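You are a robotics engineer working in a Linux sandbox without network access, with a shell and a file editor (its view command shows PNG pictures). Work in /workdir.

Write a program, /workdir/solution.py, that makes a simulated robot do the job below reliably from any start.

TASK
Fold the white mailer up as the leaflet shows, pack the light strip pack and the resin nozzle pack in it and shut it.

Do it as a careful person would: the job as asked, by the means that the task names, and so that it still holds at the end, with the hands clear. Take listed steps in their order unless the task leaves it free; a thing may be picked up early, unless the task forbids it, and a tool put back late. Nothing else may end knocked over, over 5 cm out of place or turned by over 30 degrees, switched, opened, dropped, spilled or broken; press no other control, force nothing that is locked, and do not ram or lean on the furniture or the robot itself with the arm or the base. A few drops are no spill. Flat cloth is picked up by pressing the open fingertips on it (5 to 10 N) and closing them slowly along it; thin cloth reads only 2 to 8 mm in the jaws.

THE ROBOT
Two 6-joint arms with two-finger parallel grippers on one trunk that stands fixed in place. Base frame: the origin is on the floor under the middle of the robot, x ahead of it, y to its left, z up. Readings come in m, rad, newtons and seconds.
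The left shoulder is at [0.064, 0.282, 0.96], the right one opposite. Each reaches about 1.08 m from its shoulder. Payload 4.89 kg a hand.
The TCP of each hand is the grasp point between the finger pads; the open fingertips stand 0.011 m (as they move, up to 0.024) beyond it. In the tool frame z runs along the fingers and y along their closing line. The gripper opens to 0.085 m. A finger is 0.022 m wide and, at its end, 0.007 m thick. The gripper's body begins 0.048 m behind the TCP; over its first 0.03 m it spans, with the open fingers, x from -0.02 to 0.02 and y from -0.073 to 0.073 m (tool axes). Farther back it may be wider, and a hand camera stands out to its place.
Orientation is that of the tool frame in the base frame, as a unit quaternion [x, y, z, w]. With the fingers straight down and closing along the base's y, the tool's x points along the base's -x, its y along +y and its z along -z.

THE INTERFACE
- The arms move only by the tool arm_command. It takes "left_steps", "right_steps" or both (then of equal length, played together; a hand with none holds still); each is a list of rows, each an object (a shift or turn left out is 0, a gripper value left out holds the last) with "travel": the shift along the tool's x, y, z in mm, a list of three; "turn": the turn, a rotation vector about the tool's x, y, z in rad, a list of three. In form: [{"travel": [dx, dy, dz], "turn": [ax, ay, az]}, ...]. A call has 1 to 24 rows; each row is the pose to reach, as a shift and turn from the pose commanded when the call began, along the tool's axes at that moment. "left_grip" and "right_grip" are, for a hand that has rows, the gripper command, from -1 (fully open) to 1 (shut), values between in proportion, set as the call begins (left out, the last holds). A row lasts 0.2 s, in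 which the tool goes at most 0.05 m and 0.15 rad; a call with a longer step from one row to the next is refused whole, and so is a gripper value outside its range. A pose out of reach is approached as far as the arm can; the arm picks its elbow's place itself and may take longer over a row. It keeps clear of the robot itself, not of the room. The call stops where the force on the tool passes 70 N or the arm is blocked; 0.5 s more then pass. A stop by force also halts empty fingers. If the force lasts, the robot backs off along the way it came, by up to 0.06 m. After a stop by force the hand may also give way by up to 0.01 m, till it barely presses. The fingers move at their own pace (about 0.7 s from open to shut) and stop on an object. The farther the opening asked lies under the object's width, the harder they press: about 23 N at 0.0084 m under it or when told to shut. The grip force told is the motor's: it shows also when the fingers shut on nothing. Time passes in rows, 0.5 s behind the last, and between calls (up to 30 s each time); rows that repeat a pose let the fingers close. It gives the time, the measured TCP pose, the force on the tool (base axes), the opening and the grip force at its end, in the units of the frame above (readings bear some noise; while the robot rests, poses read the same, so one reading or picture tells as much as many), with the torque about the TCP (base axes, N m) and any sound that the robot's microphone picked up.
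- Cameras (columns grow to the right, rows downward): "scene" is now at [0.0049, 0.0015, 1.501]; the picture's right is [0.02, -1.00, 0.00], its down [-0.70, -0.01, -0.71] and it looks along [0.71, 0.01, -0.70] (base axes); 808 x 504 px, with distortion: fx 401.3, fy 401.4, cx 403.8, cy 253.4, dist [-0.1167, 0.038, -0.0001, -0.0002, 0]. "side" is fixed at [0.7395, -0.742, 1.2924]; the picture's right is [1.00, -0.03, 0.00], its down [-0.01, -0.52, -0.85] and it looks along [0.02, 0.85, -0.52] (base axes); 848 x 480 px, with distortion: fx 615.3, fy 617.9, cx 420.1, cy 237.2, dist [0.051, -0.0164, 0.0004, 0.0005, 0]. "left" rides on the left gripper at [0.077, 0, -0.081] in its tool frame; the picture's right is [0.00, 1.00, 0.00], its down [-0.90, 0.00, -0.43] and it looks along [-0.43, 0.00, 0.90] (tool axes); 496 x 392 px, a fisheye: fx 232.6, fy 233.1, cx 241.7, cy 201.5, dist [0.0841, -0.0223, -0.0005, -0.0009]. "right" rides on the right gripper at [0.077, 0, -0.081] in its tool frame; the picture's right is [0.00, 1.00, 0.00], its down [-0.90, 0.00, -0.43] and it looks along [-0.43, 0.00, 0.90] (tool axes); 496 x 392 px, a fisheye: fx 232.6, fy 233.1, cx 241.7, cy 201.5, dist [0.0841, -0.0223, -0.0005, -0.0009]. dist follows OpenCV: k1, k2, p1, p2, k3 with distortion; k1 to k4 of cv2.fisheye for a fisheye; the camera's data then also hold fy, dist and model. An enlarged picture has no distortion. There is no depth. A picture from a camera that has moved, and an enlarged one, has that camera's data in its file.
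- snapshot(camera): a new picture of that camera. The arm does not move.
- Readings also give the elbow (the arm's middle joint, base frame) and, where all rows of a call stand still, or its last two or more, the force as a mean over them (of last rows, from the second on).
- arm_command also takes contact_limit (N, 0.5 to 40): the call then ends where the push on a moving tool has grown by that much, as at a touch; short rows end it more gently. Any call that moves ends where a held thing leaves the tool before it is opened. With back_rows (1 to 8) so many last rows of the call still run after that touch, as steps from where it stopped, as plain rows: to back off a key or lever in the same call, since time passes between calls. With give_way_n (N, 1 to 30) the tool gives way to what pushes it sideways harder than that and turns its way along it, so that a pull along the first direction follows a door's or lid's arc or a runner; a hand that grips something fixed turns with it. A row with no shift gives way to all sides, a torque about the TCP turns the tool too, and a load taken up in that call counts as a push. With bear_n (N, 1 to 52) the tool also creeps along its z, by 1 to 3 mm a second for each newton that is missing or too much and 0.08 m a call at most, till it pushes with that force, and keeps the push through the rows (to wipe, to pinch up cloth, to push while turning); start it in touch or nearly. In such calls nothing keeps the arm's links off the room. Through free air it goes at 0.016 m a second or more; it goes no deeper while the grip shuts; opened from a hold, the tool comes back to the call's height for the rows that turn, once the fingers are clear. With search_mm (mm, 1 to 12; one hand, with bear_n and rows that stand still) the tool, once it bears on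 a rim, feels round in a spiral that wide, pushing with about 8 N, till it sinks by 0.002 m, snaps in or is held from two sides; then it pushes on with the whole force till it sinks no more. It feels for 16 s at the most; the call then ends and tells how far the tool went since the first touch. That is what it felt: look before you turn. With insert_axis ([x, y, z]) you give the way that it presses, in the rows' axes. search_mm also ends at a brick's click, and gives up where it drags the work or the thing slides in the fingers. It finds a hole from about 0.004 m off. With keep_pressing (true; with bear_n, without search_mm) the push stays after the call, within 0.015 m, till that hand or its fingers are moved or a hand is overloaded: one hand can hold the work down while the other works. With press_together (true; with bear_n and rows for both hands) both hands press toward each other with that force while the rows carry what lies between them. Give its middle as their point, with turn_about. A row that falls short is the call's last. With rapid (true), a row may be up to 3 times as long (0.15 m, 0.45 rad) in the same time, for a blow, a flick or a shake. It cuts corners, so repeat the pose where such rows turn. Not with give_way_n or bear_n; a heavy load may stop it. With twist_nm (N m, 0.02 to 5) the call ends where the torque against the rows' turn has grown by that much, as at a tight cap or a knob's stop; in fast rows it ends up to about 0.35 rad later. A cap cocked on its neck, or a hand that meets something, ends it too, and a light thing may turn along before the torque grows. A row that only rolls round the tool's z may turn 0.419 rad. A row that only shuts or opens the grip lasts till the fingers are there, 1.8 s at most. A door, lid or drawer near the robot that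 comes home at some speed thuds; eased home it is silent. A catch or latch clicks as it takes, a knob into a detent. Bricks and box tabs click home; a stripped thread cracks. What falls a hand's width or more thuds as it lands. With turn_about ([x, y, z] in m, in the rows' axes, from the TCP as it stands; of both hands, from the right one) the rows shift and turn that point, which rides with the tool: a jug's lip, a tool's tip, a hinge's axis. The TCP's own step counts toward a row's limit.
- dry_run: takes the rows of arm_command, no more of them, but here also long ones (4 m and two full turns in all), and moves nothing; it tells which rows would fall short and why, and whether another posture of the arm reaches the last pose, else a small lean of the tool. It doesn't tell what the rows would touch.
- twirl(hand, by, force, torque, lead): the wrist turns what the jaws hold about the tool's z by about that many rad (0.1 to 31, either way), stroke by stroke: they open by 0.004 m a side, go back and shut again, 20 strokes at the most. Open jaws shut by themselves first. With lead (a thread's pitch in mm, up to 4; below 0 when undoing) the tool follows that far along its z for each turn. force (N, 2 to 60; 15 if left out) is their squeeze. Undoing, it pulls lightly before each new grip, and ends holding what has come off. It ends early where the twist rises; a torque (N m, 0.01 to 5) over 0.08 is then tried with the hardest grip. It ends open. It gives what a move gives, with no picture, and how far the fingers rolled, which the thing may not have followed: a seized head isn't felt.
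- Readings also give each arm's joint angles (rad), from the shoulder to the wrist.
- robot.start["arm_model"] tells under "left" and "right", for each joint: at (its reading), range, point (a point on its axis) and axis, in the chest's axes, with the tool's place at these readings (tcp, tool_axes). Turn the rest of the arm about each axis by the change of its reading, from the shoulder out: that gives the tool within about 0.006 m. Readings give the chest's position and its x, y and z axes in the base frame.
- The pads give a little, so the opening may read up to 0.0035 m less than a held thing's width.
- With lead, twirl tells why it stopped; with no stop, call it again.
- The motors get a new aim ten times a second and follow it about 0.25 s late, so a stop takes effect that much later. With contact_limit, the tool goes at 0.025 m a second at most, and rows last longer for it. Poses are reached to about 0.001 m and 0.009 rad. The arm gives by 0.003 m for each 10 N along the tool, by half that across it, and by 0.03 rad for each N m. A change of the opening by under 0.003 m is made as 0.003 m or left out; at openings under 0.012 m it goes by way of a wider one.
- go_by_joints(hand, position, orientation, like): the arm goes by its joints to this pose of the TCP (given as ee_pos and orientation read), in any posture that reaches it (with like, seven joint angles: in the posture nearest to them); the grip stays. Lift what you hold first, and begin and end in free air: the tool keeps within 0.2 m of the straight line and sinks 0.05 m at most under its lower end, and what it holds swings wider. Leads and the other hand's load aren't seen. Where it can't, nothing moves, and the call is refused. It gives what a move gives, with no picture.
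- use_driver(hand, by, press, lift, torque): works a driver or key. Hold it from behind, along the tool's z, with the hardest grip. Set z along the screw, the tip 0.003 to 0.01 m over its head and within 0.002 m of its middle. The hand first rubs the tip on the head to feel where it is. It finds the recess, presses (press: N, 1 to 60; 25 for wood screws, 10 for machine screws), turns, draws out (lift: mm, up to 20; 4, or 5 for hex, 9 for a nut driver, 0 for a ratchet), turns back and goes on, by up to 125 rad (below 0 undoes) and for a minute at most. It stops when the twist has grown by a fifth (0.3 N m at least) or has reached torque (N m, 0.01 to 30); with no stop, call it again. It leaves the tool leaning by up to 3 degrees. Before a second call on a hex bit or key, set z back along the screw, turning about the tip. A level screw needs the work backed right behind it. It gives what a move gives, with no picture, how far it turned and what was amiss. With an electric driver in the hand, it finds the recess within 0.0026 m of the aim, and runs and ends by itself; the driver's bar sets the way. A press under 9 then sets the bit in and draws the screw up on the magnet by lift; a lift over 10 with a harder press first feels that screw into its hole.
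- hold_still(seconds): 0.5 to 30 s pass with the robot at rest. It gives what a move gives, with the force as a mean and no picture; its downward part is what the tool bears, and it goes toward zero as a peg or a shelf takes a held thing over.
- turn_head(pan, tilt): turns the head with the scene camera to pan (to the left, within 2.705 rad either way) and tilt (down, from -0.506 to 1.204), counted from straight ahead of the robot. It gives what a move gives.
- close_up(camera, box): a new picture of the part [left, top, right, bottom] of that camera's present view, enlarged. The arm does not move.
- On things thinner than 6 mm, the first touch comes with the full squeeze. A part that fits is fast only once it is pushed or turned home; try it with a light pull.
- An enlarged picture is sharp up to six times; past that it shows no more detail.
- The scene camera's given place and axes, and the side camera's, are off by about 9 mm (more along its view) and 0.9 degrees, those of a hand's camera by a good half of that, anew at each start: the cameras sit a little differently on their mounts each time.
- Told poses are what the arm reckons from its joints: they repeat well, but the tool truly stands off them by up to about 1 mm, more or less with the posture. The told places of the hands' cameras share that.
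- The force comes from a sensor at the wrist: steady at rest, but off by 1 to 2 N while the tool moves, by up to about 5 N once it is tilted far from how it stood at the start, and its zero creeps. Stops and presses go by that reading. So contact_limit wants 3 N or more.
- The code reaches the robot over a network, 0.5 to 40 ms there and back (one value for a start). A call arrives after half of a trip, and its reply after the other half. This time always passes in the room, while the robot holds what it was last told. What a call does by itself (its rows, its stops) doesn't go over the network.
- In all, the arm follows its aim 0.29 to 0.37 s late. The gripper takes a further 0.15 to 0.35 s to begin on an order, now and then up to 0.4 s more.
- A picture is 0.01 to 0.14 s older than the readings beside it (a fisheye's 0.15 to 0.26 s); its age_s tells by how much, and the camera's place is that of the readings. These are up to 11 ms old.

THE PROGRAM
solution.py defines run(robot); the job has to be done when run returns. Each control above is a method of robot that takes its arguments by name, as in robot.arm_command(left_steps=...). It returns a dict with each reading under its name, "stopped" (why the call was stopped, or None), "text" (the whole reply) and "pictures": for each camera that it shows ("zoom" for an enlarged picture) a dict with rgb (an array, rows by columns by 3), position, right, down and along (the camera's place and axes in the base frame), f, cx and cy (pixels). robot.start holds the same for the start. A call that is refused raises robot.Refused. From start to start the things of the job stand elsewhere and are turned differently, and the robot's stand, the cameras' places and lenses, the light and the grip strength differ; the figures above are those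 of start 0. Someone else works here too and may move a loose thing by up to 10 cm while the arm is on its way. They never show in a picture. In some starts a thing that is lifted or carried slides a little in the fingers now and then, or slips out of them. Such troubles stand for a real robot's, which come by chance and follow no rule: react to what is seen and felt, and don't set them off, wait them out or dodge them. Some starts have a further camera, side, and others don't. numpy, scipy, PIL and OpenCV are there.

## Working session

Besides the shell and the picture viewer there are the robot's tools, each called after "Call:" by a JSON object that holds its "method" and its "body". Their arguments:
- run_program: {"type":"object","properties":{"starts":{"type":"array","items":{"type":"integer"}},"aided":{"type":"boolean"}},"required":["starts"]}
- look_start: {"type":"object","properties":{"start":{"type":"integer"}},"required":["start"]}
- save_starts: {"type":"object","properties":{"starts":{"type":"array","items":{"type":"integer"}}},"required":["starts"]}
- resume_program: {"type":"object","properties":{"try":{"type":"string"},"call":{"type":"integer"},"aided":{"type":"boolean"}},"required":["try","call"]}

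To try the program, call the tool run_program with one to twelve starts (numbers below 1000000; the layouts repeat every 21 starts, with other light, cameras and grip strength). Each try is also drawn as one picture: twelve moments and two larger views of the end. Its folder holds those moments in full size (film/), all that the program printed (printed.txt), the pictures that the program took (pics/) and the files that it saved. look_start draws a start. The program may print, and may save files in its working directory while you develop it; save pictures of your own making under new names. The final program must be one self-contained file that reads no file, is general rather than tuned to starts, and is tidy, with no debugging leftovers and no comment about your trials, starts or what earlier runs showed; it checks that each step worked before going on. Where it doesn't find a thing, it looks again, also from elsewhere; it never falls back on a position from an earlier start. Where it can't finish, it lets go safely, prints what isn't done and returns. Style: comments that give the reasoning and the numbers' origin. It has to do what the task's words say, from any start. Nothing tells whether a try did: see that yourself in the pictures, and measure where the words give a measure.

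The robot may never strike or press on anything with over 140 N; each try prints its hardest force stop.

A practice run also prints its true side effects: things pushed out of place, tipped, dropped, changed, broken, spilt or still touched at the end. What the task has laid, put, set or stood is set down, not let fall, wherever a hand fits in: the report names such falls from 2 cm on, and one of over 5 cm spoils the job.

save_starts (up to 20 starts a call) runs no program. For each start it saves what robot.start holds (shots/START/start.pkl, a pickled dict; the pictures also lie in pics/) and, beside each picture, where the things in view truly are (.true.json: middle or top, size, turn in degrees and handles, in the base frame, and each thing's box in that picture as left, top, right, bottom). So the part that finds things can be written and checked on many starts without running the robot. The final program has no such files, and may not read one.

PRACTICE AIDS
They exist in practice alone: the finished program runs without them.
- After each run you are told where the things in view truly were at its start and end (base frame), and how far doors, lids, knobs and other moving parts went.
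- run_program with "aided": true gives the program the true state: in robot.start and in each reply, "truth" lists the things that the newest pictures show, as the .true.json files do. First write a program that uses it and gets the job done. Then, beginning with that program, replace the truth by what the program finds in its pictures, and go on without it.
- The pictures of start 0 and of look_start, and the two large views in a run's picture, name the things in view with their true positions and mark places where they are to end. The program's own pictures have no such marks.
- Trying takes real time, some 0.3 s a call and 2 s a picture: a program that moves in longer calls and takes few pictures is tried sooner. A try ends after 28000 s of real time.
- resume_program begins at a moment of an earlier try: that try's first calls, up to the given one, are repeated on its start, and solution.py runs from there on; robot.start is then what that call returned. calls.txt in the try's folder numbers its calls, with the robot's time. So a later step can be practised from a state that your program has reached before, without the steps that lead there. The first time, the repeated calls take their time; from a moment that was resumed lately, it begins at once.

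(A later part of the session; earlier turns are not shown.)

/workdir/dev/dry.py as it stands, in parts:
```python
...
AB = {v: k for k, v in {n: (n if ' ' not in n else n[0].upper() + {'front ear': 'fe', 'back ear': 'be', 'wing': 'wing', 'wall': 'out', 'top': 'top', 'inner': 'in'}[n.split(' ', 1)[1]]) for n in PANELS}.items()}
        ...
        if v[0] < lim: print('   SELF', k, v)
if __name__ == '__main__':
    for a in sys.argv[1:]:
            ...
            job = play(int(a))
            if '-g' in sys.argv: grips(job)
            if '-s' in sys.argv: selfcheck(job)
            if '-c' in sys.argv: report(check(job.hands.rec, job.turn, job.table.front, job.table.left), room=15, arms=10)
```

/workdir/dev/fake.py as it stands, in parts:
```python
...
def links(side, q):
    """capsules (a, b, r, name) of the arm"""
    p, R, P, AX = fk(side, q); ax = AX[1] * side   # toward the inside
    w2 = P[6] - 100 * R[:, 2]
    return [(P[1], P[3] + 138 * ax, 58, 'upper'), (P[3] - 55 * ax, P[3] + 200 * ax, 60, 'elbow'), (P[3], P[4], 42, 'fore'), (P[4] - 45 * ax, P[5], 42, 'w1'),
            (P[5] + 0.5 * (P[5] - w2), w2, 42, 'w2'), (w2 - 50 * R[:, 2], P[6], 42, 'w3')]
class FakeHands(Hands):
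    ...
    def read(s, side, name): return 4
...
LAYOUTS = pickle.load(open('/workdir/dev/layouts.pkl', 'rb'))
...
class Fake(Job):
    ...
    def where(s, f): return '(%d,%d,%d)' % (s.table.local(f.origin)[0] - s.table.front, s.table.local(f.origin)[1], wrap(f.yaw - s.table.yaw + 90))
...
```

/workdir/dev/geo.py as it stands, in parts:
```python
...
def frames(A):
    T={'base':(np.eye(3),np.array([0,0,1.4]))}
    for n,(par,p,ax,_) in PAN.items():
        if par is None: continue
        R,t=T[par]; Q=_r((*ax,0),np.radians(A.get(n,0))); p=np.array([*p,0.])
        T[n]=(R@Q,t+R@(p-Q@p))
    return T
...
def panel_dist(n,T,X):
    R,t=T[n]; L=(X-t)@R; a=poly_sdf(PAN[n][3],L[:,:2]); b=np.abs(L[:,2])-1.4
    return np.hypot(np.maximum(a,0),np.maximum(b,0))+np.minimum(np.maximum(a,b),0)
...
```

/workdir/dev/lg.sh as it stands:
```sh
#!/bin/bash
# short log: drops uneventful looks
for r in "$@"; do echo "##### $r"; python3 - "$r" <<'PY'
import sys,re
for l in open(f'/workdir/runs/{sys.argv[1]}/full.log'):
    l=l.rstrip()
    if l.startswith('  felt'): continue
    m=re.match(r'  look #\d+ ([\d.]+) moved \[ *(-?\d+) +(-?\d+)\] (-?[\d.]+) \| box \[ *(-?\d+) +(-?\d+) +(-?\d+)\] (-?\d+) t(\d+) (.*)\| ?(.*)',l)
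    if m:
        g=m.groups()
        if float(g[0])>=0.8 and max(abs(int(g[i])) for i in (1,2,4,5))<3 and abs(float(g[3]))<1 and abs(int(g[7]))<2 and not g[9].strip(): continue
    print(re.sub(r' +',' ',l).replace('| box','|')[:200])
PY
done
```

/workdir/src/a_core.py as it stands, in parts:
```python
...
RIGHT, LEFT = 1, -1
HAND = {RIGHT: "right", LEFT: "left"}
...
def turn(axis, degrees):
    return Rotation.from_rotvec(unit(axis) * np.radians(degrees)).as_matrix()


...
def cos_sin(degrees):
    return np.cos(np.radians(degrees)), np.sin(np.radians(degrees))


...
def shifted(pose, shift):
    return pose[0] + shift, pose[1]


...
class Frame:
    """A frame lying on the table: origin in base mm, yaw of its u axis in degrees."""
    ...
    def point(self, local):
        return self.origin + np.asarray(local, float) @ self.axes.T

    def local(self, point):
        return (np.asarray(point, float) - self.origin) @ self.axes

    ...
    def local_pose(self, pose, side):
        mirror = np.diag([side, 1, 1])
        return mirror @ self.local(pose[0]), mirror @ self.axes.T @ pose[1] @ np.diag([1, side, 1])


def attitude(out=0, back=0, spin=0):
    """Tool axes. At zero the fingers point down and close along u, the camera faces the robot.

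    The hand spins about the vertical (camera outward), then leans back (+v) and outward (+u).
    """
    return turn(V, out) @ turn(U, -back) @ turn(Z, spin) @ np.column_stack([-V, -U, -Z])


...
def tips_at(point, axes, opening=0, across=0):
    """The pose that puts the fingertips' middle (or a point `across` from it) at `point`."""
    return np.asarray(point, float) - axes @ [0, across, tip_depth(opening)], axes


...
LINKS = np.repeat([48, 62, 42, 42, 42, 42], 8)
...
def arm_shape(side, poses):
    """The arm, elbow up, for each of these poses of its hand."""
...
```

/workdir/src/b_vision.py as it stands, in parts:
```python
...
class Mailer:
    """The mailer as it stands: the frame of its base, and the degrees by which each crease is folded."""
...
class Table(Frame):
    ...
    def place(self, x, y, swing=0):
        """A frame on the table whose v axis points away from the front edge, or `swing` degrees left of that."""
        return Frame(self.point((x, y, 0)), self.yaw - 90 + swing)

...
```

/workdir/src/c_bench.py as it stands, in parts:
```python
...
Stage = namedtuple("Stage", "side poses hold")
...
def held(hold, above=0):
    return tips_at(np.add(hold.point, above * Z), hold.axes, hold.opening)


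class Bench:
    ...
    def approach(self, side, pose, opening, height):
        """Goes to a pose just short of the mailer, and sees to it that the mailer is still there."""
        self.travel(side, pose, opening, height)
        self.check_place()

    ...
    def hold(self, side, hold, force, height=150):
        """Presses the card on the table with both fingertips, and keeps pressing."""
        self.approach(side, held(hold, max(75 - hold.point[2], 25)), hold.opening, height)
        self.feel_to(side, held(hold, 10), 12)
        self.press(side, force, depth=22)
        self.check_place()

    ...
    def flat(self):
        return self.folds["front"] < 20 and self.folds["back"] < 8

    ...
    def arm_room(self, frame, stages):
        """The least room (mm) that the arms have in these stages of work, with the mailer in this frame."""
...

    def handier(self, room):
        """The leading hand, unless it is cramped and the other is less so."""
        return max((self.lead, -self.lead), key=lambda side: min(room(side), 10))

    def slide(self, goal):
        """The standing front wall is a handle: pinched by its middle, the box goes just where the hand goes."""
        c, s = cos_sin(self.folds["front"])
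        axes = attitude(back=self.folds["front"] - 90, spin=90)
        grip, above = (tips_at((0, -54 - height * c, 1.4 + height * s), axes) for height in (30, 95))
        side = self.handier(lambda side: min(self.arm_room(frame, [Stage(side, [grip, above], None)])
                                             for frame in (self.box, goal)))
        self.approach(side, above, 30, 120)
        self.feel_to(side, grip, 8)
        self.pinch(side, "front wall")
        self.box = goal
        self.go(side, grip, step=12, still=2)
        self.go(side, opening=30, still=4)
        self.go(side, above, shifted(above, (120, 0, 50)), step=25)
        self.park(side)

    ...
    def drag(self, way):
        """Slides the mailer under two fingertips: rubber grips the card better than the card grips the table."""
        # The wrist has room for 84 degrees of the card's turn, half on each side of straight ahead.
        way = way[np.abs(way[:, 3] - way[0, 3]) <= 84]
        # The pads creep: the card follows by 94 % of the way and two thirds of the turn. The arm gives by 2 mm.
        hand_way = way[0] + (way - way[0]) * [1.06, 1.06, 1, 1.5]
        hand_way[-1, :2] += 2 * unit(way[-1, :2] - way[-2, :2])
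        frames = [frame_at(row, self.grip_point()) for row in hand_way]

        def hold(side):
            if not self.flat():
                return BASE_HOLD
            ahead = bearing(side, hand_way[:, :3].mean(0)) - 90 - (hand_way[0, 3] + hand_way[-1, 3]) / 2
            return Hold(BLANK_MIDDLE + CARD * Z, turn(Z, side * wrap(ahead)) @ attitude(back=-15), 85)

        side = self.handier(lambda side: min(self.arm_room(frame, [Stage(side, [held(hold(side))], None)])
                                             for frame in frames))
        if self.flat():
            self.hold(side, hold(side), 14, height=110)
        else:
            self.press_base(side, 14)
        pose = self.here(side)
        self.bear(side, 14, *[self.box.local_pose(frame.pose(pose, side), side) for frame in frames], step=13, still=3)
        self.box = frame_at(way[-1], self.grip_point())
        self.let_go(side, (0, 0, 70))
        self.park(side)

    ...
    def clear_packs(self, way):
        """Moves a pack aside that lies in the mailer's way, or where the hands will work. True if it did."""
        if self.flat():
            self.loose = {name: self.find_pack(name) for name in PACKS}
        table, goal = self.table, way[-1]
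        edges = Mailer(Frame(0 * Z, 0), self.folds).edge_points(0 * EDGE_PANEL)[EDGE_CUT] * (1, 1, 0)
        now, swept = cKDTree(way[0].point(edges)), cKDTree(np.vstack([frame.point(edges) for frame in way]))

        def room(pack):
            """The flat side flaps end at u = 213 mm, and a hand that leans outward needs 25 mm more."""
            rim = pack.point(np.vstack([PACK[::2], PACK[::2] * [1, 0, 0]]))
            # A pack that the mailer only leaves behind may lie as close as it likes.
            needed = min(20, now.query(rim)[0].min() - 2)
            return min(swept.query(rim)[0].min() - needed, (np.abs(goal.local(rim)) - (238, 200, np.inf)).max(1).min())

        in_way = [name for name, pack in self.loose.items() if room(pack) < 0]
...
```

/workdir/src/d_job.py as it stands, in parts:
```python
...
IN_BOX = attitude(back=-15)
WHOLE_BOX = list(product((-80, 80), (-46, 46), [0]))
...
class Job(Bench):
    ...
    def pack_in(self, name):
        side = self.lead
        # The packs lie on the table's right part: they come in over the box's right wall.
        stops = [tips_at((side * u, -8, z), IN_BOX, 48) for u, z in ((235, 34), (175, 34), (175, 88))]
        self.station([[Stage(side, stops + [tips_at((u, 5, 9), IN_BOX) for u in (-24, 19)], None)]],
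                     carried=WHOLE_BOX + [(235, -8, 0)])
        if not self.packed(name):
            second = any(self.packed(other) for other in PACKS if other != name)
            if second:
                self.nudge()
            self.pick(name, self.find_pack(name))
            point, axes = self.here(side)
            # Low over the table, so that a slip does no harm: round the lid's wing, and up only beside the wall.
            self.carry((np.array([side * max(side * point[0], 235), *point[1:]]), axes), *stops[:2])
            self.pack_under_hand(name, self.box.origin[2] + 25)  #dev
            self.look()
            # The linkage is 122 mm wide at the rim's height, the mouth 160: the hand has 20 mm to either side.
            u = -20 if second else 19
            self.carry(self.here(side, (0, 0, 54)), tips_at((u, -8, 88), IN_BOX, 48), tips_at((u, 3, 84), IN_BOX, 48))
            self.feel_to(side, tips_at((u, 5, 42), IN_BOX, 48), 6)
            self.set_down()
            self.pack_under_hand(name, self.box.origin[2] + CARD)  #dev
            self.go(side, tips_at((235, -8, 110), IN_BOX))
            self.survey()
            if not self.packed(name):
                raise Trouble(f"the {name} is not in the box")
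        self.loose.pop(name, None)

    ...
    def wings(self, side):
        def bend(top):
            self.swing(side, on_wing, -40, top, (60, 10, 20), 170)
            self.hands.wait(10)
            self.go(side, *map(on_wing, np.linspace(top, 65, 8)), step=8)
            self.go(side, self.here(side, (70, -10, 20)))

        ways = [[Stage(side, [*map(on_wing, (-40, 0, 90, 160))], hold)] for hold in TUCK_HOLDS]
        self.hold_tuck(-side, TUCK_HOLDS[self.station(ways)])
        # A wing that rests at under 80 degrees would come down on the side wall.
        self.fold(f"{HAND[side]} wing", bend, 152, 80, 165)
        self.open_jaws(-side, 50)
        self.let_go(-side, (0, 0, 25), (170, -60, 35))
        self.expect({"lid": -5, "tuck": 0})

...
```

View /workdir/runs/080_start62/film.png

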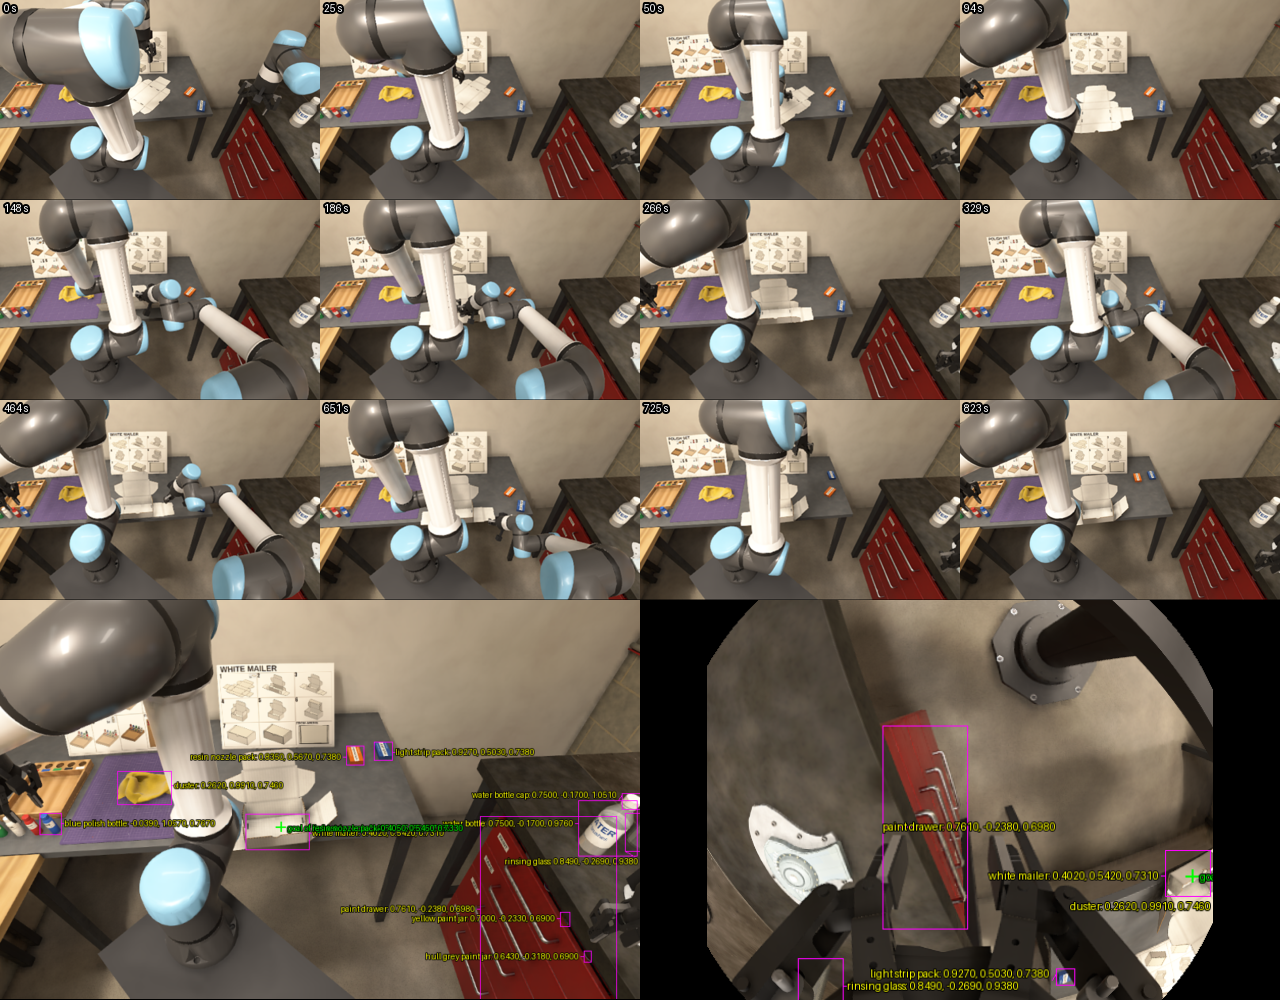

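```bash
cd /workdir && cat > /tmp/t9.py <<'EOF'
exec(open('/workdir/dev/fake.py').read())
job=Fake(LAYOUTS[20]); T=job.table
def grip(front,out,u=0):
    c,s=cos_sin(front); axes=attitude(out=out,back=front-90,spin=90)
    g=tips_at((u,-54-30*c,1.4+30*s),axes)
    return [g, shifted(g,65*np.array([0,-c,s]))]
for st in ((22,-283,-30),(22,-238,0),(22,-227,0),(62,-283,-60),(62,-238,0),(122,-253,-15),(62,-328,-30),(22,-583,0),(82,-403,-45),(22,-433,-30),(102,-508,-30),(82,-343,-75)):
    f=T.place(T.front+st[0],T.left+st[1],st[2])
    print(st, ' '.join('%s%d:%4.0f'%(HAND[s][0],o,job.arm_room(f,[Stage(s,grip(79,o),None)])) for s in (LEFT,RIGHT) for o in (-30,-15,0,15,30)))
EOF
python3 /tmp/t9.py
```

```text
(22, -283, -30) l-30:  17 l-15:  -6 l0: -16 l15:  -8 l30:  16 r-30:-140 r-15: -80 r0: -20 r15:  35 r30:  79
(22, -238, 0) l-30:  75 l-15:  24 l0: -23 l15: -62 l30: -81 r-30: -70 r-15: -35 r0:  -2 r15:  27 r30:  51
(22, -227, 0) l-30:  65 l-15:  16 l0: -30 l15: -66 l30: -80 r-30: -76 r-15: -41 r0:  -7 r15:  23 r30:  46
(62, -283, -60) l-30: -31 l-15:  -0 l0:  44 l15:  34 l30:  20 r-30:-261 r-15:-189 r0:-116 r15: -48 r30:   8
(62, -238, 0) l-30:  86 l-15:  55 l0:  13 l15: -21 l30: -39 r-30:-103 r-15: -70 r0: -38 r15:  -9 r30:  13
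(122, -253, -15) l-30:  86 l-15:  83 l0:  66 l15:  61 l30:  69 r-30:-193 r-15:-146 r0:-101 r15: -60 r30: -26
(62, -328, -30) l-30:  81 l-15:  59 l0:  47 l15:  47 l30:  61 r-30:-150 r-15: -92 r0: -35 r15:  17 r30:  59
(22, -583, 0) l-30:  54 l-15:  97 l0: 101 l15:  97 l30:  86 r-30:  81 r-15:  87 r0:  51 r15:  45 r30:  25
(82, -403, -45) l-30:  86 l-15:  97 l0: 101 l15:  97 l30:  86 r-30:-180 r-15:-115 r0: -50 r15:  10 r30:  58
(22, -433, -30) l-30:  86 l-15:  97 l0:  94 l15:  71 l30:  60 r-30: -65 r-15: -10 r0:  43 r15:  91 r30:  86
(102, -508, -30) l-30:  86 l-15:  97 l0: 101 l15:  97 l30:  86 r-30:-109 r-15: -60 r0: -13 r15:  31 r30:  42
(82, -343, -75) l-30:  13 l-15:  38 l0:  29 l15:  20 l30:  11 r-30:-283 r-15:-211 r0:-139 r15: -71 r30: -15
```

```bash
cd /workdir && python3 - <<'EOF'
p='src/c_bench.py'; s=open(p).read()
old=s[s.index("    def handier(self, room):"):s.index("        self.approach(side, above, 30, 120)")]
new='''    def handiest(self, stages, frames):
        """The first of these stages for which the arm has room in all the frames, else the least cramped."""
        return max(stages, key=lambda stage: min(20, *(self.arm_room(frame, [stage]) for frame in frames)))

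    def slide(self, goal):
        """The standing front wall is a handle: pinched by its middle, the box goes just where the hand goes."""
        c, s = cos_sin(self.folds["front"])
        grips = [Stage(side, [tips_at((0, -54 - height * c, 1.4 + height * s),
                                      attitude(back=self.folds["front"] - 90, spin=90) @ turn(V, lean))
                              for height in (30, 95)], None)
                 for lean in (0, 27, -27) for side in (self.lead, -self.lead)]
        side, (grip, above), _ = self.handiest(grips, (self.box, goal))
'''
s=s.replace(old,new)
old=s[s.index("        side = self.handier(lambda side: min(self.arm_room(frame, [Stage(side, [held(hold(side))]"):s.index("        if self.flat():\n            self.hold(side, hold(side), 14, height=110)")]
new='''        side = self.handiest([Stage(side, [held(hold(side))], None) for side in (self.lead, -self.lead)], frames).side
'''
s=s.replace(old,new)
old=s[s.index("        table, goal = self.table, way[-1]"):s.index("        edges = Mailer(Frame(0 * Z, 0), self.folds).edge_points")]
new=old+'''        # Where the right arm hardly reaches the table, the box will have to go to meet it all along the edge.
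        strip = 260 * (self.lead == LEFT)
'''
s=s.replace(old,new)
s=s.replace('''            return min(swept.query(rim)[0].min() - needed, (np.abs(goal.local(rim)) - (238, 200, np.inf)).max(1).min())
''','''            return min(swept.query(rim)[0].min() - needed, (np.abs(goal.local(rim)) - (238, 200, np.inf)).max(1).min(),
                       table.local(rim)[:, 0].min() - table.front - strip if strip else np.inf)
''')
s=s.replace('''                if not self.flat():
                    # A box that has to be shifted this far will need the table's whole front part.
                    spot = max(free, key=lambda spot: (min(table.local(spot.origin)[0], table.back - 110), -spot.origin @ table.axes[:, 1]))
''','''                if strip:
                    corner = table.point((table.back - 90, table.right, 0))
                    spot = min(free, key=lambda spot: np.linalg.norm((spot.origin - corner) @ table.axes * (3, 1, 0)))
''')
open(p,'w').write(s)
p='dev/dry.py'; s=open(p).read()
s=s.replace("if __name__ ==","""def armcard(job, lim=25):
    W = {}
    for r in job.hands.rec[::2]:
        F = geo.frames({k: r[4].get(v, 0) for k, v in AB.items()})
        for s in r[5]:
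            L = r[3].local(arm_shape(s, [r[1][s]]).links[0][:40]); loc = r[3].local_pose(r[1][s], s)[0].round().astype(int).tolist()
            if np.linalg.norm(L, axis=1).min() > 400: continue
            for n in ('lid', 'tuck', 'Rwing', 'Lwing', 'Rin', 'Lin', 'front'):
                d = geo.panel_dist(n, F, L) - LINKS[:40]; W[r[0], s] = min(W.get((r[0], s), (1e9,)), (round(d.min()), n, int(d.argmin() // 8), loc, job.where(r[3])))
    for k, v in W.items():
        if v[0] < lim: print('   ARM', k, v)
if __name__ ==""").replace("            if '-g' in sys.argv: grips(job)","            if '-g' in sys.argv: grips(job)\n            if '-a' in sys.argv: armcard(job)")
open(p,'w').write(s)
EOF
python3 - <<'EOF'
exec(open('/workdir/dev/fake.py').read())
for lean in (27,-27): print(lean,(attitude(back=-10,spin=90)@turn(V,lean)).round(2)[:,2], attitude(out=27,back=-10,spin=90).round(2)[:,2])
EOF
python3 dev/dry.py 20 17 0 -c -g -s -a | cut -c1-700
```

```text
27 [ 0.45  0.15 -0.88] [-0.45  0.17 -0.88]
-27 [-0.45  0.15 -0.88] [-0.45  0.17 -0.88]
20 640 337 L(382,-300,0) R(382,-190,0) d d (22,98,0)#2:42 | (22,98,0)#2:42 | s (62,69,-60)#0:20 | s (22,-6,-15)#0:20 | s (62,99,0)#2:20 | s (122,83,-15)#2:23 | s (22,98,0)#0:39 s (62,9,-30)#0:21 | s (22,-246,0)#1:16 s (82,-66,-45)#1:20 | s (62,99,0)#0:44 | (62,99,0)#0:44 | s (82,-6,-75)#0:26 | s (22,-96,-30)#1:20 | s (102,-171,-30)#0:22 | 21s
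   ARM ('ptr nozzle pack:carry', -1) (13, 'tuck', 3, [-264, 162, 54], '(62,99,0)')
   SELF ('ftl right wing:bend/swing', 1) (5, 'other', [72, 8, 124], '(82,-6,-75)')
   SELF ('ftl right wing:bend', 1) (5, 'other', [75, 8, 124], '(82,-6,-75)')
17 590 287 d (22,49,0)#0:20 | (22,49,0)#0:20 | (22,49,0)#0:36 | (22,49,0)#0:73 | (22,49,0)#0:49 | (22,49,0)#0:73 | (22,49,0)#0:39 (22,49,0)#0:43 | (22,49,0)#0:39 s (22,94,0)#0:28 | R(332,-170,0) s (62,49,0)#0:77 | (62,49,0)#0:77 | (62,49,0)#0:47 | (62,49,0)#0:86 | (62,49,0)#0:43 | 1s
0 590 287 L(162,-260,0) d d (22,49,0)#0:20 | (22,49,0)#0:20 | (22,49,0)#0:36 | (22,49,0)#0:73 | (22,49,0)#0:49 | (22,49,0)#0:73 | (22,49,0)#0:39 (22,49,0)#0:43 | (22,49,0)#0:39 s (22,94,0)#0:28 | s (62,49,0)#0:77 | (62,49,0)#0:77 | (62,49,0)#0:47 | (62,49,0)#0:86 | (62,49,0)#0:43 | 1s
```

```bash
cd /workdir && python3 - <<'EOF'
p='src/d_job.py'; s=open(p).read()
s=s.replace('''        # The packs lie on the table's right part: they come in over the box's right wall.
        stops = [tips_at((side * u, -8, z), IN_BOX, 48) for u, z in ((235, 34), (175, 34), (175, 88))]
''','''        # The packs lie on the table's right part: they come in over the box's right wall. The left hand has its
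        # forearm on the box's side, and passes the lid farther off.
        lane = 235 if side == RIGHT else 315
        stops = [tips_at((side * u, -8, z), IN_BOX, 48) for u, z in ((lane, 34), (175, 34), (175, 88))]
''')
s=s.replace("carried=WHOLE_BOX + [(235, -8, 0)])","carried=WHOLE_BOX + [(lane, -8, 0)])")
s=s.replace("side * max(side * point[0], 235), *point[1:]","side * max(side * point[0], lane), *point[1:]")
s=s.replace("[*map(on_wing, (-40, 0, 90, 160))]","[*map(on_wing, range(-40, 161, 40))]")
open(p,'w').write(s)
EOF
python3 dev/dry.py 20 -c -g -s -a | cut -c1-700;  (for n in $(seq 0 19); do echo $n -s -a; done | xargs -P 2 -L 1 python3 dev/dry.py > /tmp/dry_after.txt; sed 's/ [0-9]*s$//' /tmp/dry_after.txt | sort -n > /tmp/a.txt; sed 's/ [0-9]*s$//' /tmp/dry_before.txt | sort -n > /tmp/b.txt; diff /tmp/a.txt /tmp/b.txt | cut -c1-400)
```

```text
20 640 337 L(382,-300,0) R(382,-190,0) d d (22,98,0)#2:42 | (22,98,0)#2:42 | s (62,69,-60)#0:20 | s (22,-6,-15)#0:20 | s (62,99,0)#2:20 | s (122,83,-15)#2:23 | s (22,98,0)#0:39 s (62,9,-30)#0:21 | s (22,-246,0)#1:16 s (82,-66,-45)#1:20 | s (62,99,0)#0:44 | (62,99,0)#0:44 | s (82,-21,-75)#0:22 | s (22,-96,-30)#1:20 | s (102,-171,-30)#0:22 | 23s
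1,20c1,21
< 0 590 287 L(162,-260,0) d d (22,49,0)#0:20 | (22,49,0)#0:20 | (22,49,0)#0:36 | (22,49,0)#0:73 | (22,49,0)#0:49 | (22,49,0)#0:73 | (22,49,0)#0:39 (22,49,0)#0:43 | (22,49,0)#0:39 s (22,94,0)#0:28 | s (62,49,0)#0:77 | (62,49,0)#0:77 | (62,49,0)#0:20 | (62,49,0)#0:82 | (62,49,0)#0:43 |
< 1 640 137 d d (22,-101,0)#0:48 | (22,-101,0)#0:48 | (22,-101,0)#0:49 | (22,-101,0)#0:73 | (22,-101,0)#0:49 | (22,-101,0)#0:73 | (22,-101,0)#0:39 (22,-101,0)#0:43 | (22,-101,0)#0:39 (22,-101,0)#0:32 | s (62,-101,0)#0:77 | (62,-101,0)#0:77 | (62,-101,0)#0:44 | (62,-101,0)#0:78 | (62,-101,0)#0:43 |
< 2 590 237 d d (22,-1,0)#0:27 | (22,-1,0)#0:27 | (22,-1,0)#0:43 | (22,-1,0)#0:73 | (22,-1,0)#0:49 | (22,-1,0)#0:73 | (22,-1,0)#0:39 (22,-1,0)#0:43 | (22,-1,0)#0:39 (22,-1,0)#0:4 | s (62,-1,0)#0:77 | (62,-1,0)#0:77 | (62,-1,0)#0:29 | (62,-1,0)#0:85 | (62,-1,0)#0:43 |
< 3 640 237 L(182,-350,0) d d (22,-1,0)#0:33 | (22,-1,0)#0:33 | (22,-1,0)#0:42 | (22,-1,0)#0:73 | (22,-1,0)#0:49 | (22,-1,0)#0:73 | (22,-1,0)#0:39 (22,-1,0)#0:43 | (22,-1,0)#0:39 (22,-1,0)#0:1 | s (62,-1,0)#0:77 | (62,-1,0)#0:77 | (62,-1,0)#0:28 | (62,-1,0)#0:85 | (62,-1,0)#0:43 |
< 4 590 287 d d (22,49,0)#0:20 | (22,49,0)#0:20 | (22,49,0)#0:36 | (22,49,0)#0:73 | (22,49,0)#0:49 | (22,49,0)#0:73 | (22,49,0)#0:39 (22,49,0)#0:43 | (22,49,0)#0:39 s (22,94,0)#0:28 | s (62,49,0)#0:77 | (62,49,0)#0:77 | (62,49,0)#0:20 | (62,49,0)#0:82 | (62,49,0)#0:43 |
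< 5 590 287 d (22,49,0)#0:20 | (22,49,0)#0:20 | (22,49,0)#0:36 | (22,49,0)#0:73 | (22,49,0)#0:49 | (22,49,0)#0:73 | (22,49,0)#0:39 (22,49,0)#0:43 | (22,49,0)#0:39 s (22,94,0)#0:28 | s (62,49,0)#0:77 | (62,49,0)#0:77 | (62,49,0)#0:20 | (62,49,0)#0:82 | (62,49,0)#0:43 |
< 6 590 287 d (22,49,0)#0:20 | (22,49,0)#0:20 | (22,49,0)#0:36 | (22,49,0)#0:73 | (22,49,0)#0:49 | (22,49,0)#0:73 | (22,49,0)#0:39 (22,49,0)#0:43 | (22,49,0)#0:39 s (22,94,0)#0:28 | s (62,49,0)#0:77 | (62,49,0)#0:77 | (62,49,0)#0:20 | (62,49,0)#0:82 | (62,49,0)#0:43 |
< 7 590 287 L(222,-280,0) d d d (22,49,0)#0:20 | (22,49,0)#0:20 | (22,49,0)#0:36 | (22,49,0)#0:73 | (22,49,0)#0:49 | (22,49,0)#0:73 | (22,49,0)#0:39 (22,49,0)#0:43 | (22,49,0)#0:39 s (22,94,0)#0:28 | s (62,49,0)#0:77 | (62,49,0)#0:77 | (62,49,0)#0:20 | (62,49,0)#0:82 | (62,49,0)#0:43 |
< 8 590 287 L(302,-250,0) d d d (22,49,0)#0:20 | (22,49,0)#0:20 | (22,49,0)#0:36 | (22,49,0)#0:73 | (22,49,0)#0:49 | (22,49,0)#0:73 | (22,49,0)#0:39 (22,49,0)#0:43 | (22,49,0)#0:39 s (22,94,0)#0:28 | s (62,49,0)#0:77 | (62,49,0)#0:77 | (62,49,0)#0:20 | (62,49,0)#0:82 | (62,49,0)#0:43 |
< 9 590 287 L(92,-270,0) R(212,-280,0) d d (22,49,0)#0:20 | (22,49,0)#0:20 | (22,49,0)#0:36 | (22,49,0)#0:73 | (22,49,0)#0:49 | (22,49,0)#0:73 | (22,49,0)#0:39 (22,49,0)#0:43 | (22,49,0)#0:39 s (22,94,0)#0:28 | s (62,49,0)#0:77 | (62,49,0)#0:77 | (62,49,0)#0:20 | (62,49,0)#0:82 | (62,49,0)#0:43 |
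< 10 590 287 L(82,-260,0) d (22,49,0)#0:20 | (22,49,0)#0:20 | (22,49,0)#0:36 | (22,49,0)#0:73 | (22,49,0)#0:49 | (22,49,0)#0:73 | (22,49,0)#0:39 (22,49,0)#0:43 | (22,49,0)#0:39 s (22,94,0)#0:28 | s (62,49,0)#0:77 | (62,49,0)#0:77 | (62,49,0)#0:20 | (62,49,0)#0:82 | (62,49,0)#0:43 |
< 11 690 287 L(92,-280,0) d d d (22,49,0)#3:11 | (22,49,0)#3:11 | (22,49,0)#0:36 | (22,49,0)#0:73 | (22,49,0)#0:49 | (22,49,0)#0:73 | (22,49,0)#0:39 (22,49,0)#0:43 | (22,49,0)#0:39 s (22,94,0)#0:28 | s (62,49,0)#0:77 | (62,49,0)#0:77 | (62,49,0)#0:20 | (62,49,0)#0:32 | (62,49,0)#1:43 |
< 12 590 287 L(112,-260,0) d d (22,49,0)#0:20 | (22,49,0)#0:20 | (22,49,0)#0:36 | (22,49,0)#0:73 | (22,49,0)#0:49 | (22,49,0)#0:73 | (22,49,0)#0:39 (22,49,0)#0:43 | (22,49,0)#0:39 s (22,94,0)#0:28 | s (62,49,0)#0:77 | (62,49,0)#0:77 | (62,49,0)#0:20 | (62,49,0)#0:82 | (62,49,0)#0:43 |
< 13 590 287 L(102,-270,0) R(292,-270,0) d d d (22,49,0)#0:20 | (22,49,0)#0:20 | (22,49,0)#0:36 | (22,49,0)#0:73 | (22,49,0)#0:49 | (22,49,0)#0:73 | (22,49,0)#0:39 (22,49,0)#0:43 | (22,49,0)#0:39 s (22,94,0)#0:28 | s (62,49,0)#0:77 | (62,49,0)#0:77 | (62,49,0)#0:20 | (62,49,0)#0:82 | (62,49,0)#0:43 |
< 14 640 237 R(312,-310,0) L(202,-330,0) d d d (22,-1,0)#0:33 | (22,-1,0)#0:33 | (22,-1,0)#0:42 | (22,-1,0)#0:73 | (22,-1,0)#0:49 | (22,-1,0)#0:73 | (22,-1,0)#0:39 (22,-1,0)#0:43 | (22,-1,0)#0:39 (22,-1,0)#0:1 | s (62,-1,0)#0:77 | (62,-1,0)#0:77 | (62,-1,0)#0:28 | (62,-1,0)#0:85 | (62,-1,0)#0:43 |
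< 15 590 237 d (22,-1,0)#0:27 | (22,-1,0)#0:27 | (22,-1,0)#0:43 | (22,-1,0)#0:73 | (22,-1,0)#0:49 | (22,-1,0)#0:73 | (22,-1,0)#0:39 (22,-1,0)#0:43 | (22,-1,0)#0:39 (22,-1,0)#0:4 | s (62,-1,0)#0:77 | (62,-1,0)#0:77 | (62,-1,0)#0:29 | (62,-1,0)#0:85 | (62,-1,0)#0:43 |
< 16 590 287 d (22,49,0)#0:20 | (22,49,0)#0:20 | (22,49,0)#0:36 | (22,49,0)#0:73 | (22,49,0)#0:49 | (22,49,0)#0:73 | (22,49,0)#0:39 (22,49,0)#0:43 | (22,49,0)#0:39 s (22,94,0)#0:28 | s (62,49,0)#0:77 | (62,49,0)#0:77 | (62,49,0)#0:20 | (62,49,0)#0:82 | (62,49,0)#0:43 |
< 17 590 287 d (22,49,0)#0:20 | (22,49,0)#0:20 | (22,49,0)#0:36 | (22,49,0)#0:73 | (22,49,0)#0:49 | (22,49,0)#0:73 | (22,49,0)#0:39 (22,49,0)#0:43 | (22,49,0)#0:39 s (22,94,0)#0:28 | R(332,-170,0) s (62,49,0)#0:77 | (62,49,0)#0:77 | (62,49,0)#0:20 | (62,49,0)#0:82 | (62,49,0)#0:43 |
< 18 590 237 L(342,-220,0) d (22,-1,0)#0:27 | (22,-1,0)#0:27 | (22,-1,0)#0:43 | (22,-1,0)#0:73 | (22,-1,0)#0:49 | (22,-1,0)#0:73 | (22,-1,0)#0:39 (22,-1,0)#0:43 | (22,-1,0)#0:39 (22,-1,0)#0:4 | s (62,-1,0)#0:77 | (62,-1,0)#0:77 | (62,-1,0)#0:29 | (62,-1,0)#0:85 | (62,-1,0)#0:43 |
< 19 590 187 d (22,-51,0)#0:34 | (22,-51,0)#0:34 | (22,-51,0)#0:49 | (22,-51,0)#0:73 | (22,-51,0)#0:49 | (22,-51,0)#0:73 | (22,-51,0)#0:39 (22,-51,0)#0:43 | (22,-51,0)#0:39 (22,-51,0)#0:21 | s (62,-51,0)#0:77 | (62,-51,0)#0:77 | (62,-51,0)#0:43 | (62,-51,0)#0:81 | (62,-51,0)#0:43 |
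---
> 0 590 287 L(162,-260,0) d d (22,49,0)#0:20 | (22,49,0)#0:20 | (22,49,0)#0:36 | (22,49,0)#0:73 | (22,49,0)#0:49 | (22,49,0)#0:73 | (22,49,0)#0:39 (22,49,0)#0:43 | (22,49,0)#0:39 s (22,94,0)#0:28 | s (62,49,0)#0:77 | (62,49,0)#0:77 | (62,49,0)#0:47 | (62,49,0)#0:86 | (62,49,0)#0:43 |
> 1 640 137 d d (22,-101,0)#0:48 | (22,-101,0)#0:48 | (22,-101,0)#0:49 | (22,-101,0)#0:73 | (22,-101,0)#0:49 | (22,-101,0)#0:73 | (22,-101,0)#0:39 (22,-101,0)#0:43 | (22,-101,0)#0:39 (22,-101,0)#0:32 | s (62,-101,0)#0:77 | (62,-101,0)#0:77 | (62,-101,0)#0:44 | (62,-101,0)#0:89 | (62,-101,0)#0:43 |
> 2 590 237 d d (22,-1,0)#0:27 | (22,-1,0)#0:27 | (22,-1,0)#0:43 | (22,-1,0)#0:73 | (22,-1,0)#0:49 | (22,-1,0)#0:73 | (22,-1,0)#0:39 (22,-1,0)#0:43 | (22,-1,0)#0:39 (22,-1,0)#0:4 | s (62,-1,0)#0:77 | (62,-1,0)#0:77 | (62,-1,0)#0:55 | (62,-1,0)#0:91 | (62,-1,0)#0:43 |
> 3 640 237 L(182,-350,0) d d (22,-1,0)#0:33 | (22,-1,0)#0:33 | (22,-1,0)#0:42 | (22,-1,0)#0:73 | (22,-1,0)#0:49 | (22,-1,0)#0:73 | (22,-1,0)#0:39 (22,-1,0)#0:43 | (22,-1,0)#0:39 (22,-1,0)#0:1 | s (62,-1,0)#0:77 | (62,-1,0)#0:77 | (62,-1,0)#0:54 | (62,-1,0)#0:91 | (62,-1,0)#0:43 |
> 4 590 287 d d (22,49,0)#0:20 | (22,49,0)#0:20 | (22,49,0)#0:36 | (22,49,0)#0:73 | (22,49,0)#0:49 | (22,49,0)#0:73 | (22,49,0)#0:39 (22,49,0)#0:43 | (22,49,0)#0:39 s (22,94,0)#0:28 | s (62,49,0)#0:77 | (62,49,0)#0:77 | (62,49,0)#0:47 | (62,49,0)#0:86 | (62,49,0)#0:43 |
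> 5 590 287 d (22,49,0)#0:20 | (22,49,0)#0:20 | (22,49,0)#0:36 | (22,49,0)#0:73 | (22,49,0)#0:49 | (22,49,0)#0:73 | (22,49,0)#0:39 (22,49,0)#0:43 | (22,49,0)#0:39 s (22,94,0)#0:28 | s (62,49,0)#0:77 | (62,49,0)#0:77 | (62,49,0)#0:47 | (62,49,0)#0:86 | (62,49,0)#0:43 |
> 6 590 287 d (22,49,0)#0:20 | (22,49,0)#0:20 | (22,49,0)#0:36 | (22,49,0)#0:73 | (22,49,0)#0:49 | (22,49,0)#0:73 | (22,49,0)#0:39 (22,49,0)#0:43 | (22,49,0)#0:39 s (22,94,0)#0:28 | s (62,49,0)#0:77 | (62,49,0)#0:77 | (62,49,0)#0:47 | (62,49,0)#0:86 | (62,49,0)#0:43 |
> 7 590 287 L(222,-280,0) d d d (22,49,0)#0:20 | (22,49,0)#0:20 | (22,49,0)#0:36 | (22,49,0)#0:73 | (22,49,0)#0:49 | (22,49,0)#0:73 | (22,49,0)#0:39 (22,49,0)#0:43 | (22,49,0)#0:39 s (22,94,0)#0:28 | s (62,49,0)#0:77 | (62,49,0)#0:77 | (62,49,0)#0:47 | (62,49,0)#0:86 | (62,49,0)#0:43 |
> 8 590 287 L(302,-250,0) d d d (22,49,0)#0:20 | (22,49,0)#0:20 | (22,49,0)#0:36 | (22,49,0)#0:73 | (22,49,0)#0:49 | (22,49,0)#0:73 | (22,49,0)#0:39 (22,49,0)#0:43 | (22,49,0)#0:39 s (22,94,0)#0:28 | s (62,49,0)#0:77 | (62,49,0)#0:77 | (62,49,0)#0:47 | (62,49,0)#0:86 | (62,49,0)#0:43 |
> 9 590 287 L(92,-270,0) R(212,-280,0) d d (22,49,0)#0:20 | (22,49,0)#0:20 | (22,49,0)#0:36 | (22,49,0)#0:73 | (22,49,0)#0:49 | (22,49,0)#0:73 | (22,49,0)#0:39 (22,49,0)#0:43 | (22,49,0)#0:39 s (22,94,0)#0:28 | s (62,49,0)#0:77 | (62,49,0)#0:77 | (62,49,0)#0:47 | (62,49,0)#0:86 | (62,49,0)#0:43 |
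> 10 590 287 L(82,-260,0) d (22,49,0)#0:20 | (22,49,0)#0:20 | (22,49,0)#0:36 | (22,49,0)#0:73 | (22,49,0)#0:49 | (22,49,0)#0:73 | (22,49,0)#0:39 (22,49,0)#0:43 | (22,49,0)#0:39 s (22,94,0)#0:28 | s (62,49,0)#0:77 | (62,49,0)#0:77 | (62,49,0)#0:47 | (62,49,0)#0:86 | (62,49,0)#0:43 |
> 11 690 287 L(92,-280,0) d d d (22,49,0)#3:11 | (22,49,0)#3:11 | (22,49,0)#0:36 | (22,49,0)#0:73 | (22,49,0)#0:49 | (22,49,0)#0:73 | (22,49,0)#0:39 (22,49,0)#0:43 | (22,49,0)#0:39 s (22,94,0)#0:28 | s (62,49,0)#0:77 | (62,49,0)#0:77 | (62,49,0)#0:48 | (62,49,0)#0:32 | (62,49,0)#1:43 |
> 12 590 287 L(112,-260,0) d d (22,49,0)#0:20 | (22,49,0)#0:20 | (22,49,0)#0:36 | (22,49,0)#0:73 | (22,49,0)#0:49 | (22,49,0)#0:73 | (22,49,0)#0:39 (22,49,0)#0:43 | (22,49,0)#0:39 s (22,94,0)#0:28 | s (62,49,0)#0:77 | (62,49,0)#0:77 | (62,49,0)#0:47 | (62,49,0)#0:86 | (62,49,0)#0:43 |
> 13 590 287 L(102,-270,0) R(292,-270,0) d d d (22,49,0)#0:20 | (22,49,0)#0:20 | (22,49,0)#0:36 | (22,49,0)#0:73 | (22,49,0)#0:49 | (22,49,0)#0:73 | (22,49,0)#0:39 (22,49,0)#0:43 | (22,49,0)#0:39 s (22,94,0)#0:28 | s (62,49,0)#0:77 | (62,49,0)#0:77 | (62,49,0)#0:47 | (62,49,0)#0:86 | (62,49,0)#0:43 |
> 14 640 237 R(312,-310,0) L(202,-330,0) d d d (22,-1,0)#0:33 | (22,-1,0)#0:33 | (22,-1,0)#0:42 | (22,-1,0)#0:73 | (22,-1,0)#0:49 | (22,-1,0)#0:73 | (22,-1,0)#0:39 (22,-1,0)#0:43 | (22,-1,0)#0:39 (22,-1,0)#0:1 | s (62,-1,0)#0:77 | (62,-1,0)#0:77 | (62,-1,0)#0:54 | (62,-1,0)#0:91 | (62,-1,0)#0:43 |
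> 15 590 237 d (22,-1,0)#0:27 | (22,-1,0)#0:27 | (22,-1,0)#0:43 | (22,-1,0)#0:73 | (22,-1,0)#0:49 | (22,-1,0)#0:73 | (22,-1,0)#0:39 (22,-1,0)#0:43 | (22,-1,0)#0:39 (22,-1,0)#0:4 | s (62,-1,0)#0:77 | (62,-1,0)#0:77 | (62,-1,0)#0:55 | (62,-1,0)#0:91 | (62,-1,0)#0:43 |
> 16 590 287 d (22,49,0)#0:20 | (22,49,0)#0:20 | (22,49,0)#0:36 | (22,49,0)#0:73 | (22,49,0)#0:49 | (22,49,0)#0:73 | (22,49,0)#0:39 (22,49,0)#0:43 | (22,49,0)#0:39 s (22,94,0)#0:28 | s (62,49,0)#0:77 | (62,49,0)#0:77 | (62,49,0)#0:47 | (62,49,0)#0:86 | (62,49,0)#0:43 |
> 17 590 287 d (22,49,0)#0:20 | (22,49,0)#0:20 | (22,49,0)#0:36 | (22,49,0)#0:73 | (22,49,0)#0:49 | (22,49,0)#0:73 | (22,49,0)#0:39 (22,49,0)#0:43 | (22,49,0)#0:39 s (22,94,0)#0:28 | R(342,-350,0) s (62,49,0)#0:77 | (62,49,0)#0:77 | (62,49,0)#0:47 | (62,49,0)#0:86 | (62,49,0)#0:43 |
> 18 590 237 L(342,-220,0) d (22,-1,0)#0:27 | (22,-1,0)#0:27 | (22,-1,0)#0:43 | (22,-1,0)#0:73 | (22,-1,0)#0:49 | (22,-1,0)#0:73 | (22,-1,0)#0:39 (22,-1,0)#0:43 | (22,-1,0)#0:39 (22,-1,0)#0:4 | s (62,-1,0)#0:77 | (62,-1,0)#0:77 | (62,-1,0)#0:55 | (62,-1,0)#0:91 | (62,-1,0)#0:43 |
> 19 590 187 d (22,-51,0)#0:34 | (22,-51,0)#0:34 | (22,-51,0)#0:49 | (22,-51,0)#0:73 | (22,-51,0)#0:49 | (22,-51,0)#0:73 | (22,-51,0)#0:39 (22,-51,0)#0:43 | (22,-51,0)#0:39 (22,-51,0)#0:21 | s (62,-51,0)#0:77 | (62,-51,0)#0:77 | (62,-51,0)#0:65 | (62,-51,0)#0:90 | (62,-51,0)#0:43 |
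> 20 640 337 d d (22,98,0)#2:42 | (22,98,0)#2:42 | s (22,98,-45)#0:32 | s (22,83,-30)#0:23 | s (62,53,0)#2:20 | s (102,99,-30)#1:44 | s (22,98,0)#0:27 s (62,53,-30)#0:21 | L(372,-300,0) R(402,-190,0) s (22,-231,0)#1:20 s (82,-66,-45)#1:20 | s (62,99,0)#0:34 | (62,99,0)#0:34 | s (22,114,-30)#0:20 | s (22,-96,-30)#1:20 | s (102,-171,-30)#0:22 |
```

```bash
cd /workdir && ls shots/9 shots/9/pics 2>/dev/null | head -20; ls runs/080_start9/pics | head -12; python3 - <<'EOF'
import json,glob
for f in glob.glob('/workdir/shots/9/pics/*scene*.true.json')+glob.glob('/workdir/shots/30/pics/*scene*.true.json')+glob.glob('/workdir/shots/51/pics/*scene*.true.json')+glob.glob('/workdir/shots/72/pics/*scene*.true.json'):
    for t in json.load(open(f)):
        if t['name'] in('duster','white mailer') : print(f[15:18],t)
EOF
dev/lg.sh 080_start9 | cut -c1-150 | head -30
```

```text
shots/9:
pics
start.pkl

shots/9/pics:
000_left.json
000_left.png
000_left.true.json
000_right.json
000_right.png
000_right.true.json
000_scene.json
000_scene.png
000_scene.true.json
000_side.json
000_side.png
000_side.true.json
000_left.json
000_left.png
000_right.json
000_right.png
000_scene.json
000_scene.png
000_side.json
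000_side.png
001_scene.json
001_scene.png
003_scene.json
003_scene.png
##### 080_start9
== lay the blank at the table's edge #1 t=0 real 3
 look #17 0.93 moved [0 0] 0.0 | [ 8 11 3] 0 t1 |
 calibrated [766.4 145.9 731.8 335.3] [0.48, -0.27, -0.64, 0.89, 2.72, 11.69, -1.04, 0.45, -1.43, -3.1, -22.3, 4.95] ['0.86', '0.88', '0.91', '0.92'] 
 goal [ 22. -238.] 0 [22.2 22.2 22.2 23.9 23.9 23.9]
 light strip pack #24 true [ 83. -356. 6.] -86 t0 ['1.2 [ 84.7 -356. ] -86']
 light strip pack #27 true [ 83. -356. 6.] -86 t0 ['0.9 [ 84.6 -355.9] -86']
 grip 47.6 3.1: #31 t=43 [ 88 -356 9] F [-1 0 0] w48 box [-1 -1 1] -0 t1
 grip 47.6 8.1: #34 t=48 [ 88 -356 9] F [-1 0 0] w48 box [-1 -1 1] -0 t1
 resin nozzle pack #46 true [ 50. -239. 6.] -80 t0 ['0.9 [ 51.7 -239. ] -80']
 resin nozzle pack #49 true [ 50. -239. 6.] -80 t0 ['0.8 [ 51.6 -239.2] -80']
 grip 48.1 4.3: #53 t=74 [ 55 -239 9] F [-1 0 0] w48 box [-1 0 1] -0 t1
 look #69 0.08 moved [ 4 -6] -0.8 | [21 9 -1] -15 t0 back=2 |
 look #71 0.88 moved [25 2] -16.2 | [ 1 0 -1] -0 t0 |
TROUBLE the mailer has been moved ['lay_out:1521', 'end_wall_station:1535', 'station:1111', 'shift:1128', 'drag:1196', 'hold:902', 'check_place:991']
 trouble: #72 t=102 [-36 35 3] F [-1 -3 12] w86 box [ 1 0 -1] -0 t0
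== lay the blank at the table's edge #77 t=115 real 135
 look #79 0.92 moved [3 1] 0.4 | [0 1 0] -1 t1 |
 goal [ 22. -238.] 0 [22.2 22.2 22.2 23.9 23.9 23.9]
 look #87 0.99 moved [-3 23] 9.1 | [ 0 0 -1] -1 t0 Lbe=2 lid=2 |
TROUBLE the mailer has been moved ['lay_out:1521', 'end_wall_station:1535', 'station:1111', 'shift:1128', 'drag:1196', 'hold:902', 'check_place:991']
 trouble: #88 t=129 [ 99 -768 247] F [0 0 0] w85 box [ 0 0 -1] -1 t0
== lay the blank at the table's edge #93 t=140 real 174
 look #95 0.92 moved [ 0 13] 5.1 | [2 1 0] -1 t0 |
 goal [ 22. -238.] 0 [22.2 22.2 22.2 23.9 23.9 23.9]
 look #103 0.98 moved [4 5] 3.1 | [ 1 1 -1] -1 t0 |
 look #113 0.07 moved [-1 2] 2.2 | [20 27 0] 23 t0 |
 look #115 0.90 moved [19 31] 24.8 | [-1 -1 0] -0 t0 |
 look #119 0.86 moved [0 1] 0.3 | [ 0 -2 0] -0 t0 back=0 |
 look #123 0.84 moved [-2 4] -2.4 | [-1 -1 -1] -1 t0 |Traceback (most recent call last):
  File "<stdin>", line 4, in <module>
TypeError: string indices must be integers, not 'str'
```

```bash
cd /workdir && ls runs/080_start9/pics | grep png | sed -n 5,30p | tr '\n' ' '; python3 - <<'EOF'
import json,glob
for n in (9,30,51,72):
  for f in glob.glob(f'/workdir/shots/{n}/pics/*.true.json'):
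    J=json.load(open(f)); J=J if isinstance(J,list) else next(v for v in J.values() if isinstance(v,list))
    for t in J:
        if t['name'] in('duster',) and 'scene' in f: print(n,t)
EOF
cat dev/sheet.py
```

```text
001_scene.png 003_scene.png 004_zoom.png 005_zoom.png 009_right.png 014_right.png 018_right.png 021_zoom.png 022_scene.png 023_zoom.png 024_zoom.png 025_zoom.png 029_right.png 032_right.png 037_zoom.png 041_zoom.png 050_zoom.png 051_zoom.png 052_zoom.png 056_right.png 059_right.png 064_zoom.png 073_zoom.png 074_zoom.png 075_zoom.png 079_zoom.png 30 {'name': 'duster', 'centre': [0.822, 0.461, 0.75], 'corners': [[0.78, 0.334, 0.748], [0.898, 0.535, 0.741], [0.791, 0.572, 0.733], [0.739, 0.355, 0.742]], 'top_z': 0.791, 'own_corners': [[0.791, 0.572, 0.733], [0.885, 0.507, 0.733], [0.776, 0.365, 0.733], [0.843, 0.452, 0.753]], 'lies_open': 0.26, 'box': [231, 201, 318, 253]}
51 {'name': 'duster', 'centre': [0.822, 0.461, 0.75], 'corners': [[0.78, 0.334, 0.748], [0.898, 0.535, 0.741], [0.791, 0.572, 0.733], [0.739, 0.355, 0.742]], 'top_z': 0.791, 'own_corners': [[0.791, 0.572, 0.733], [0.885, 0.507, 0.733], [0.776, 0.365, 0.733], [0.843, 0.452, 0.753]], 'lies_open': 0.26, 'box': [228, 223, 294, 257]}
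72 {'name': 'duster', 'centre': [0.822, 0.461, 0.75], 'corners': [[0.78, 0.334, 0.748], [0.898, 0.535, 0.741], [0.791, 0.572, 0.733], [0.739, 0.355, 0.742]], 'top_z': 0.791, 'own_corners': [[0.791, 0.572, 0.733], [0.885, 0.507, 0.733], [0.776, 0.365, 0.733], [0.843, 0.452, 0.753]], 'lies_open': 0.26, 'box': [156, 208, 240, 249]}
import sys,cv2,numpy as np
out=sys.argv[1]; cols=int(sys.argv[2]); w=int(sys.argv[3]); ims=[]
for f in sys.argv[4:]:
    im=cv2.imread(f); im=cv2.resize(im,(w,int(im.shape[0]*w/im.shape[1])),interpolation=cv2.INTER_AREA); cv2.putText(im,f.split('/')[-1][:-4],(4,14),0,0.45,(0,255,255),1); ims.append(im)
h=max(i.shape[0] for i in ims); ims=[np.pad(i,((0,h-i.shape[0]),(0,0),(0,0))) for i in ims]
while len(ims)%cols: ims.append(np.zeros_like(ims[0]))
cv2.imwrite(out,np.vstack([np.hstack(ims[i:i+cols]) for i in range(0,len(ims),cols)]))
```

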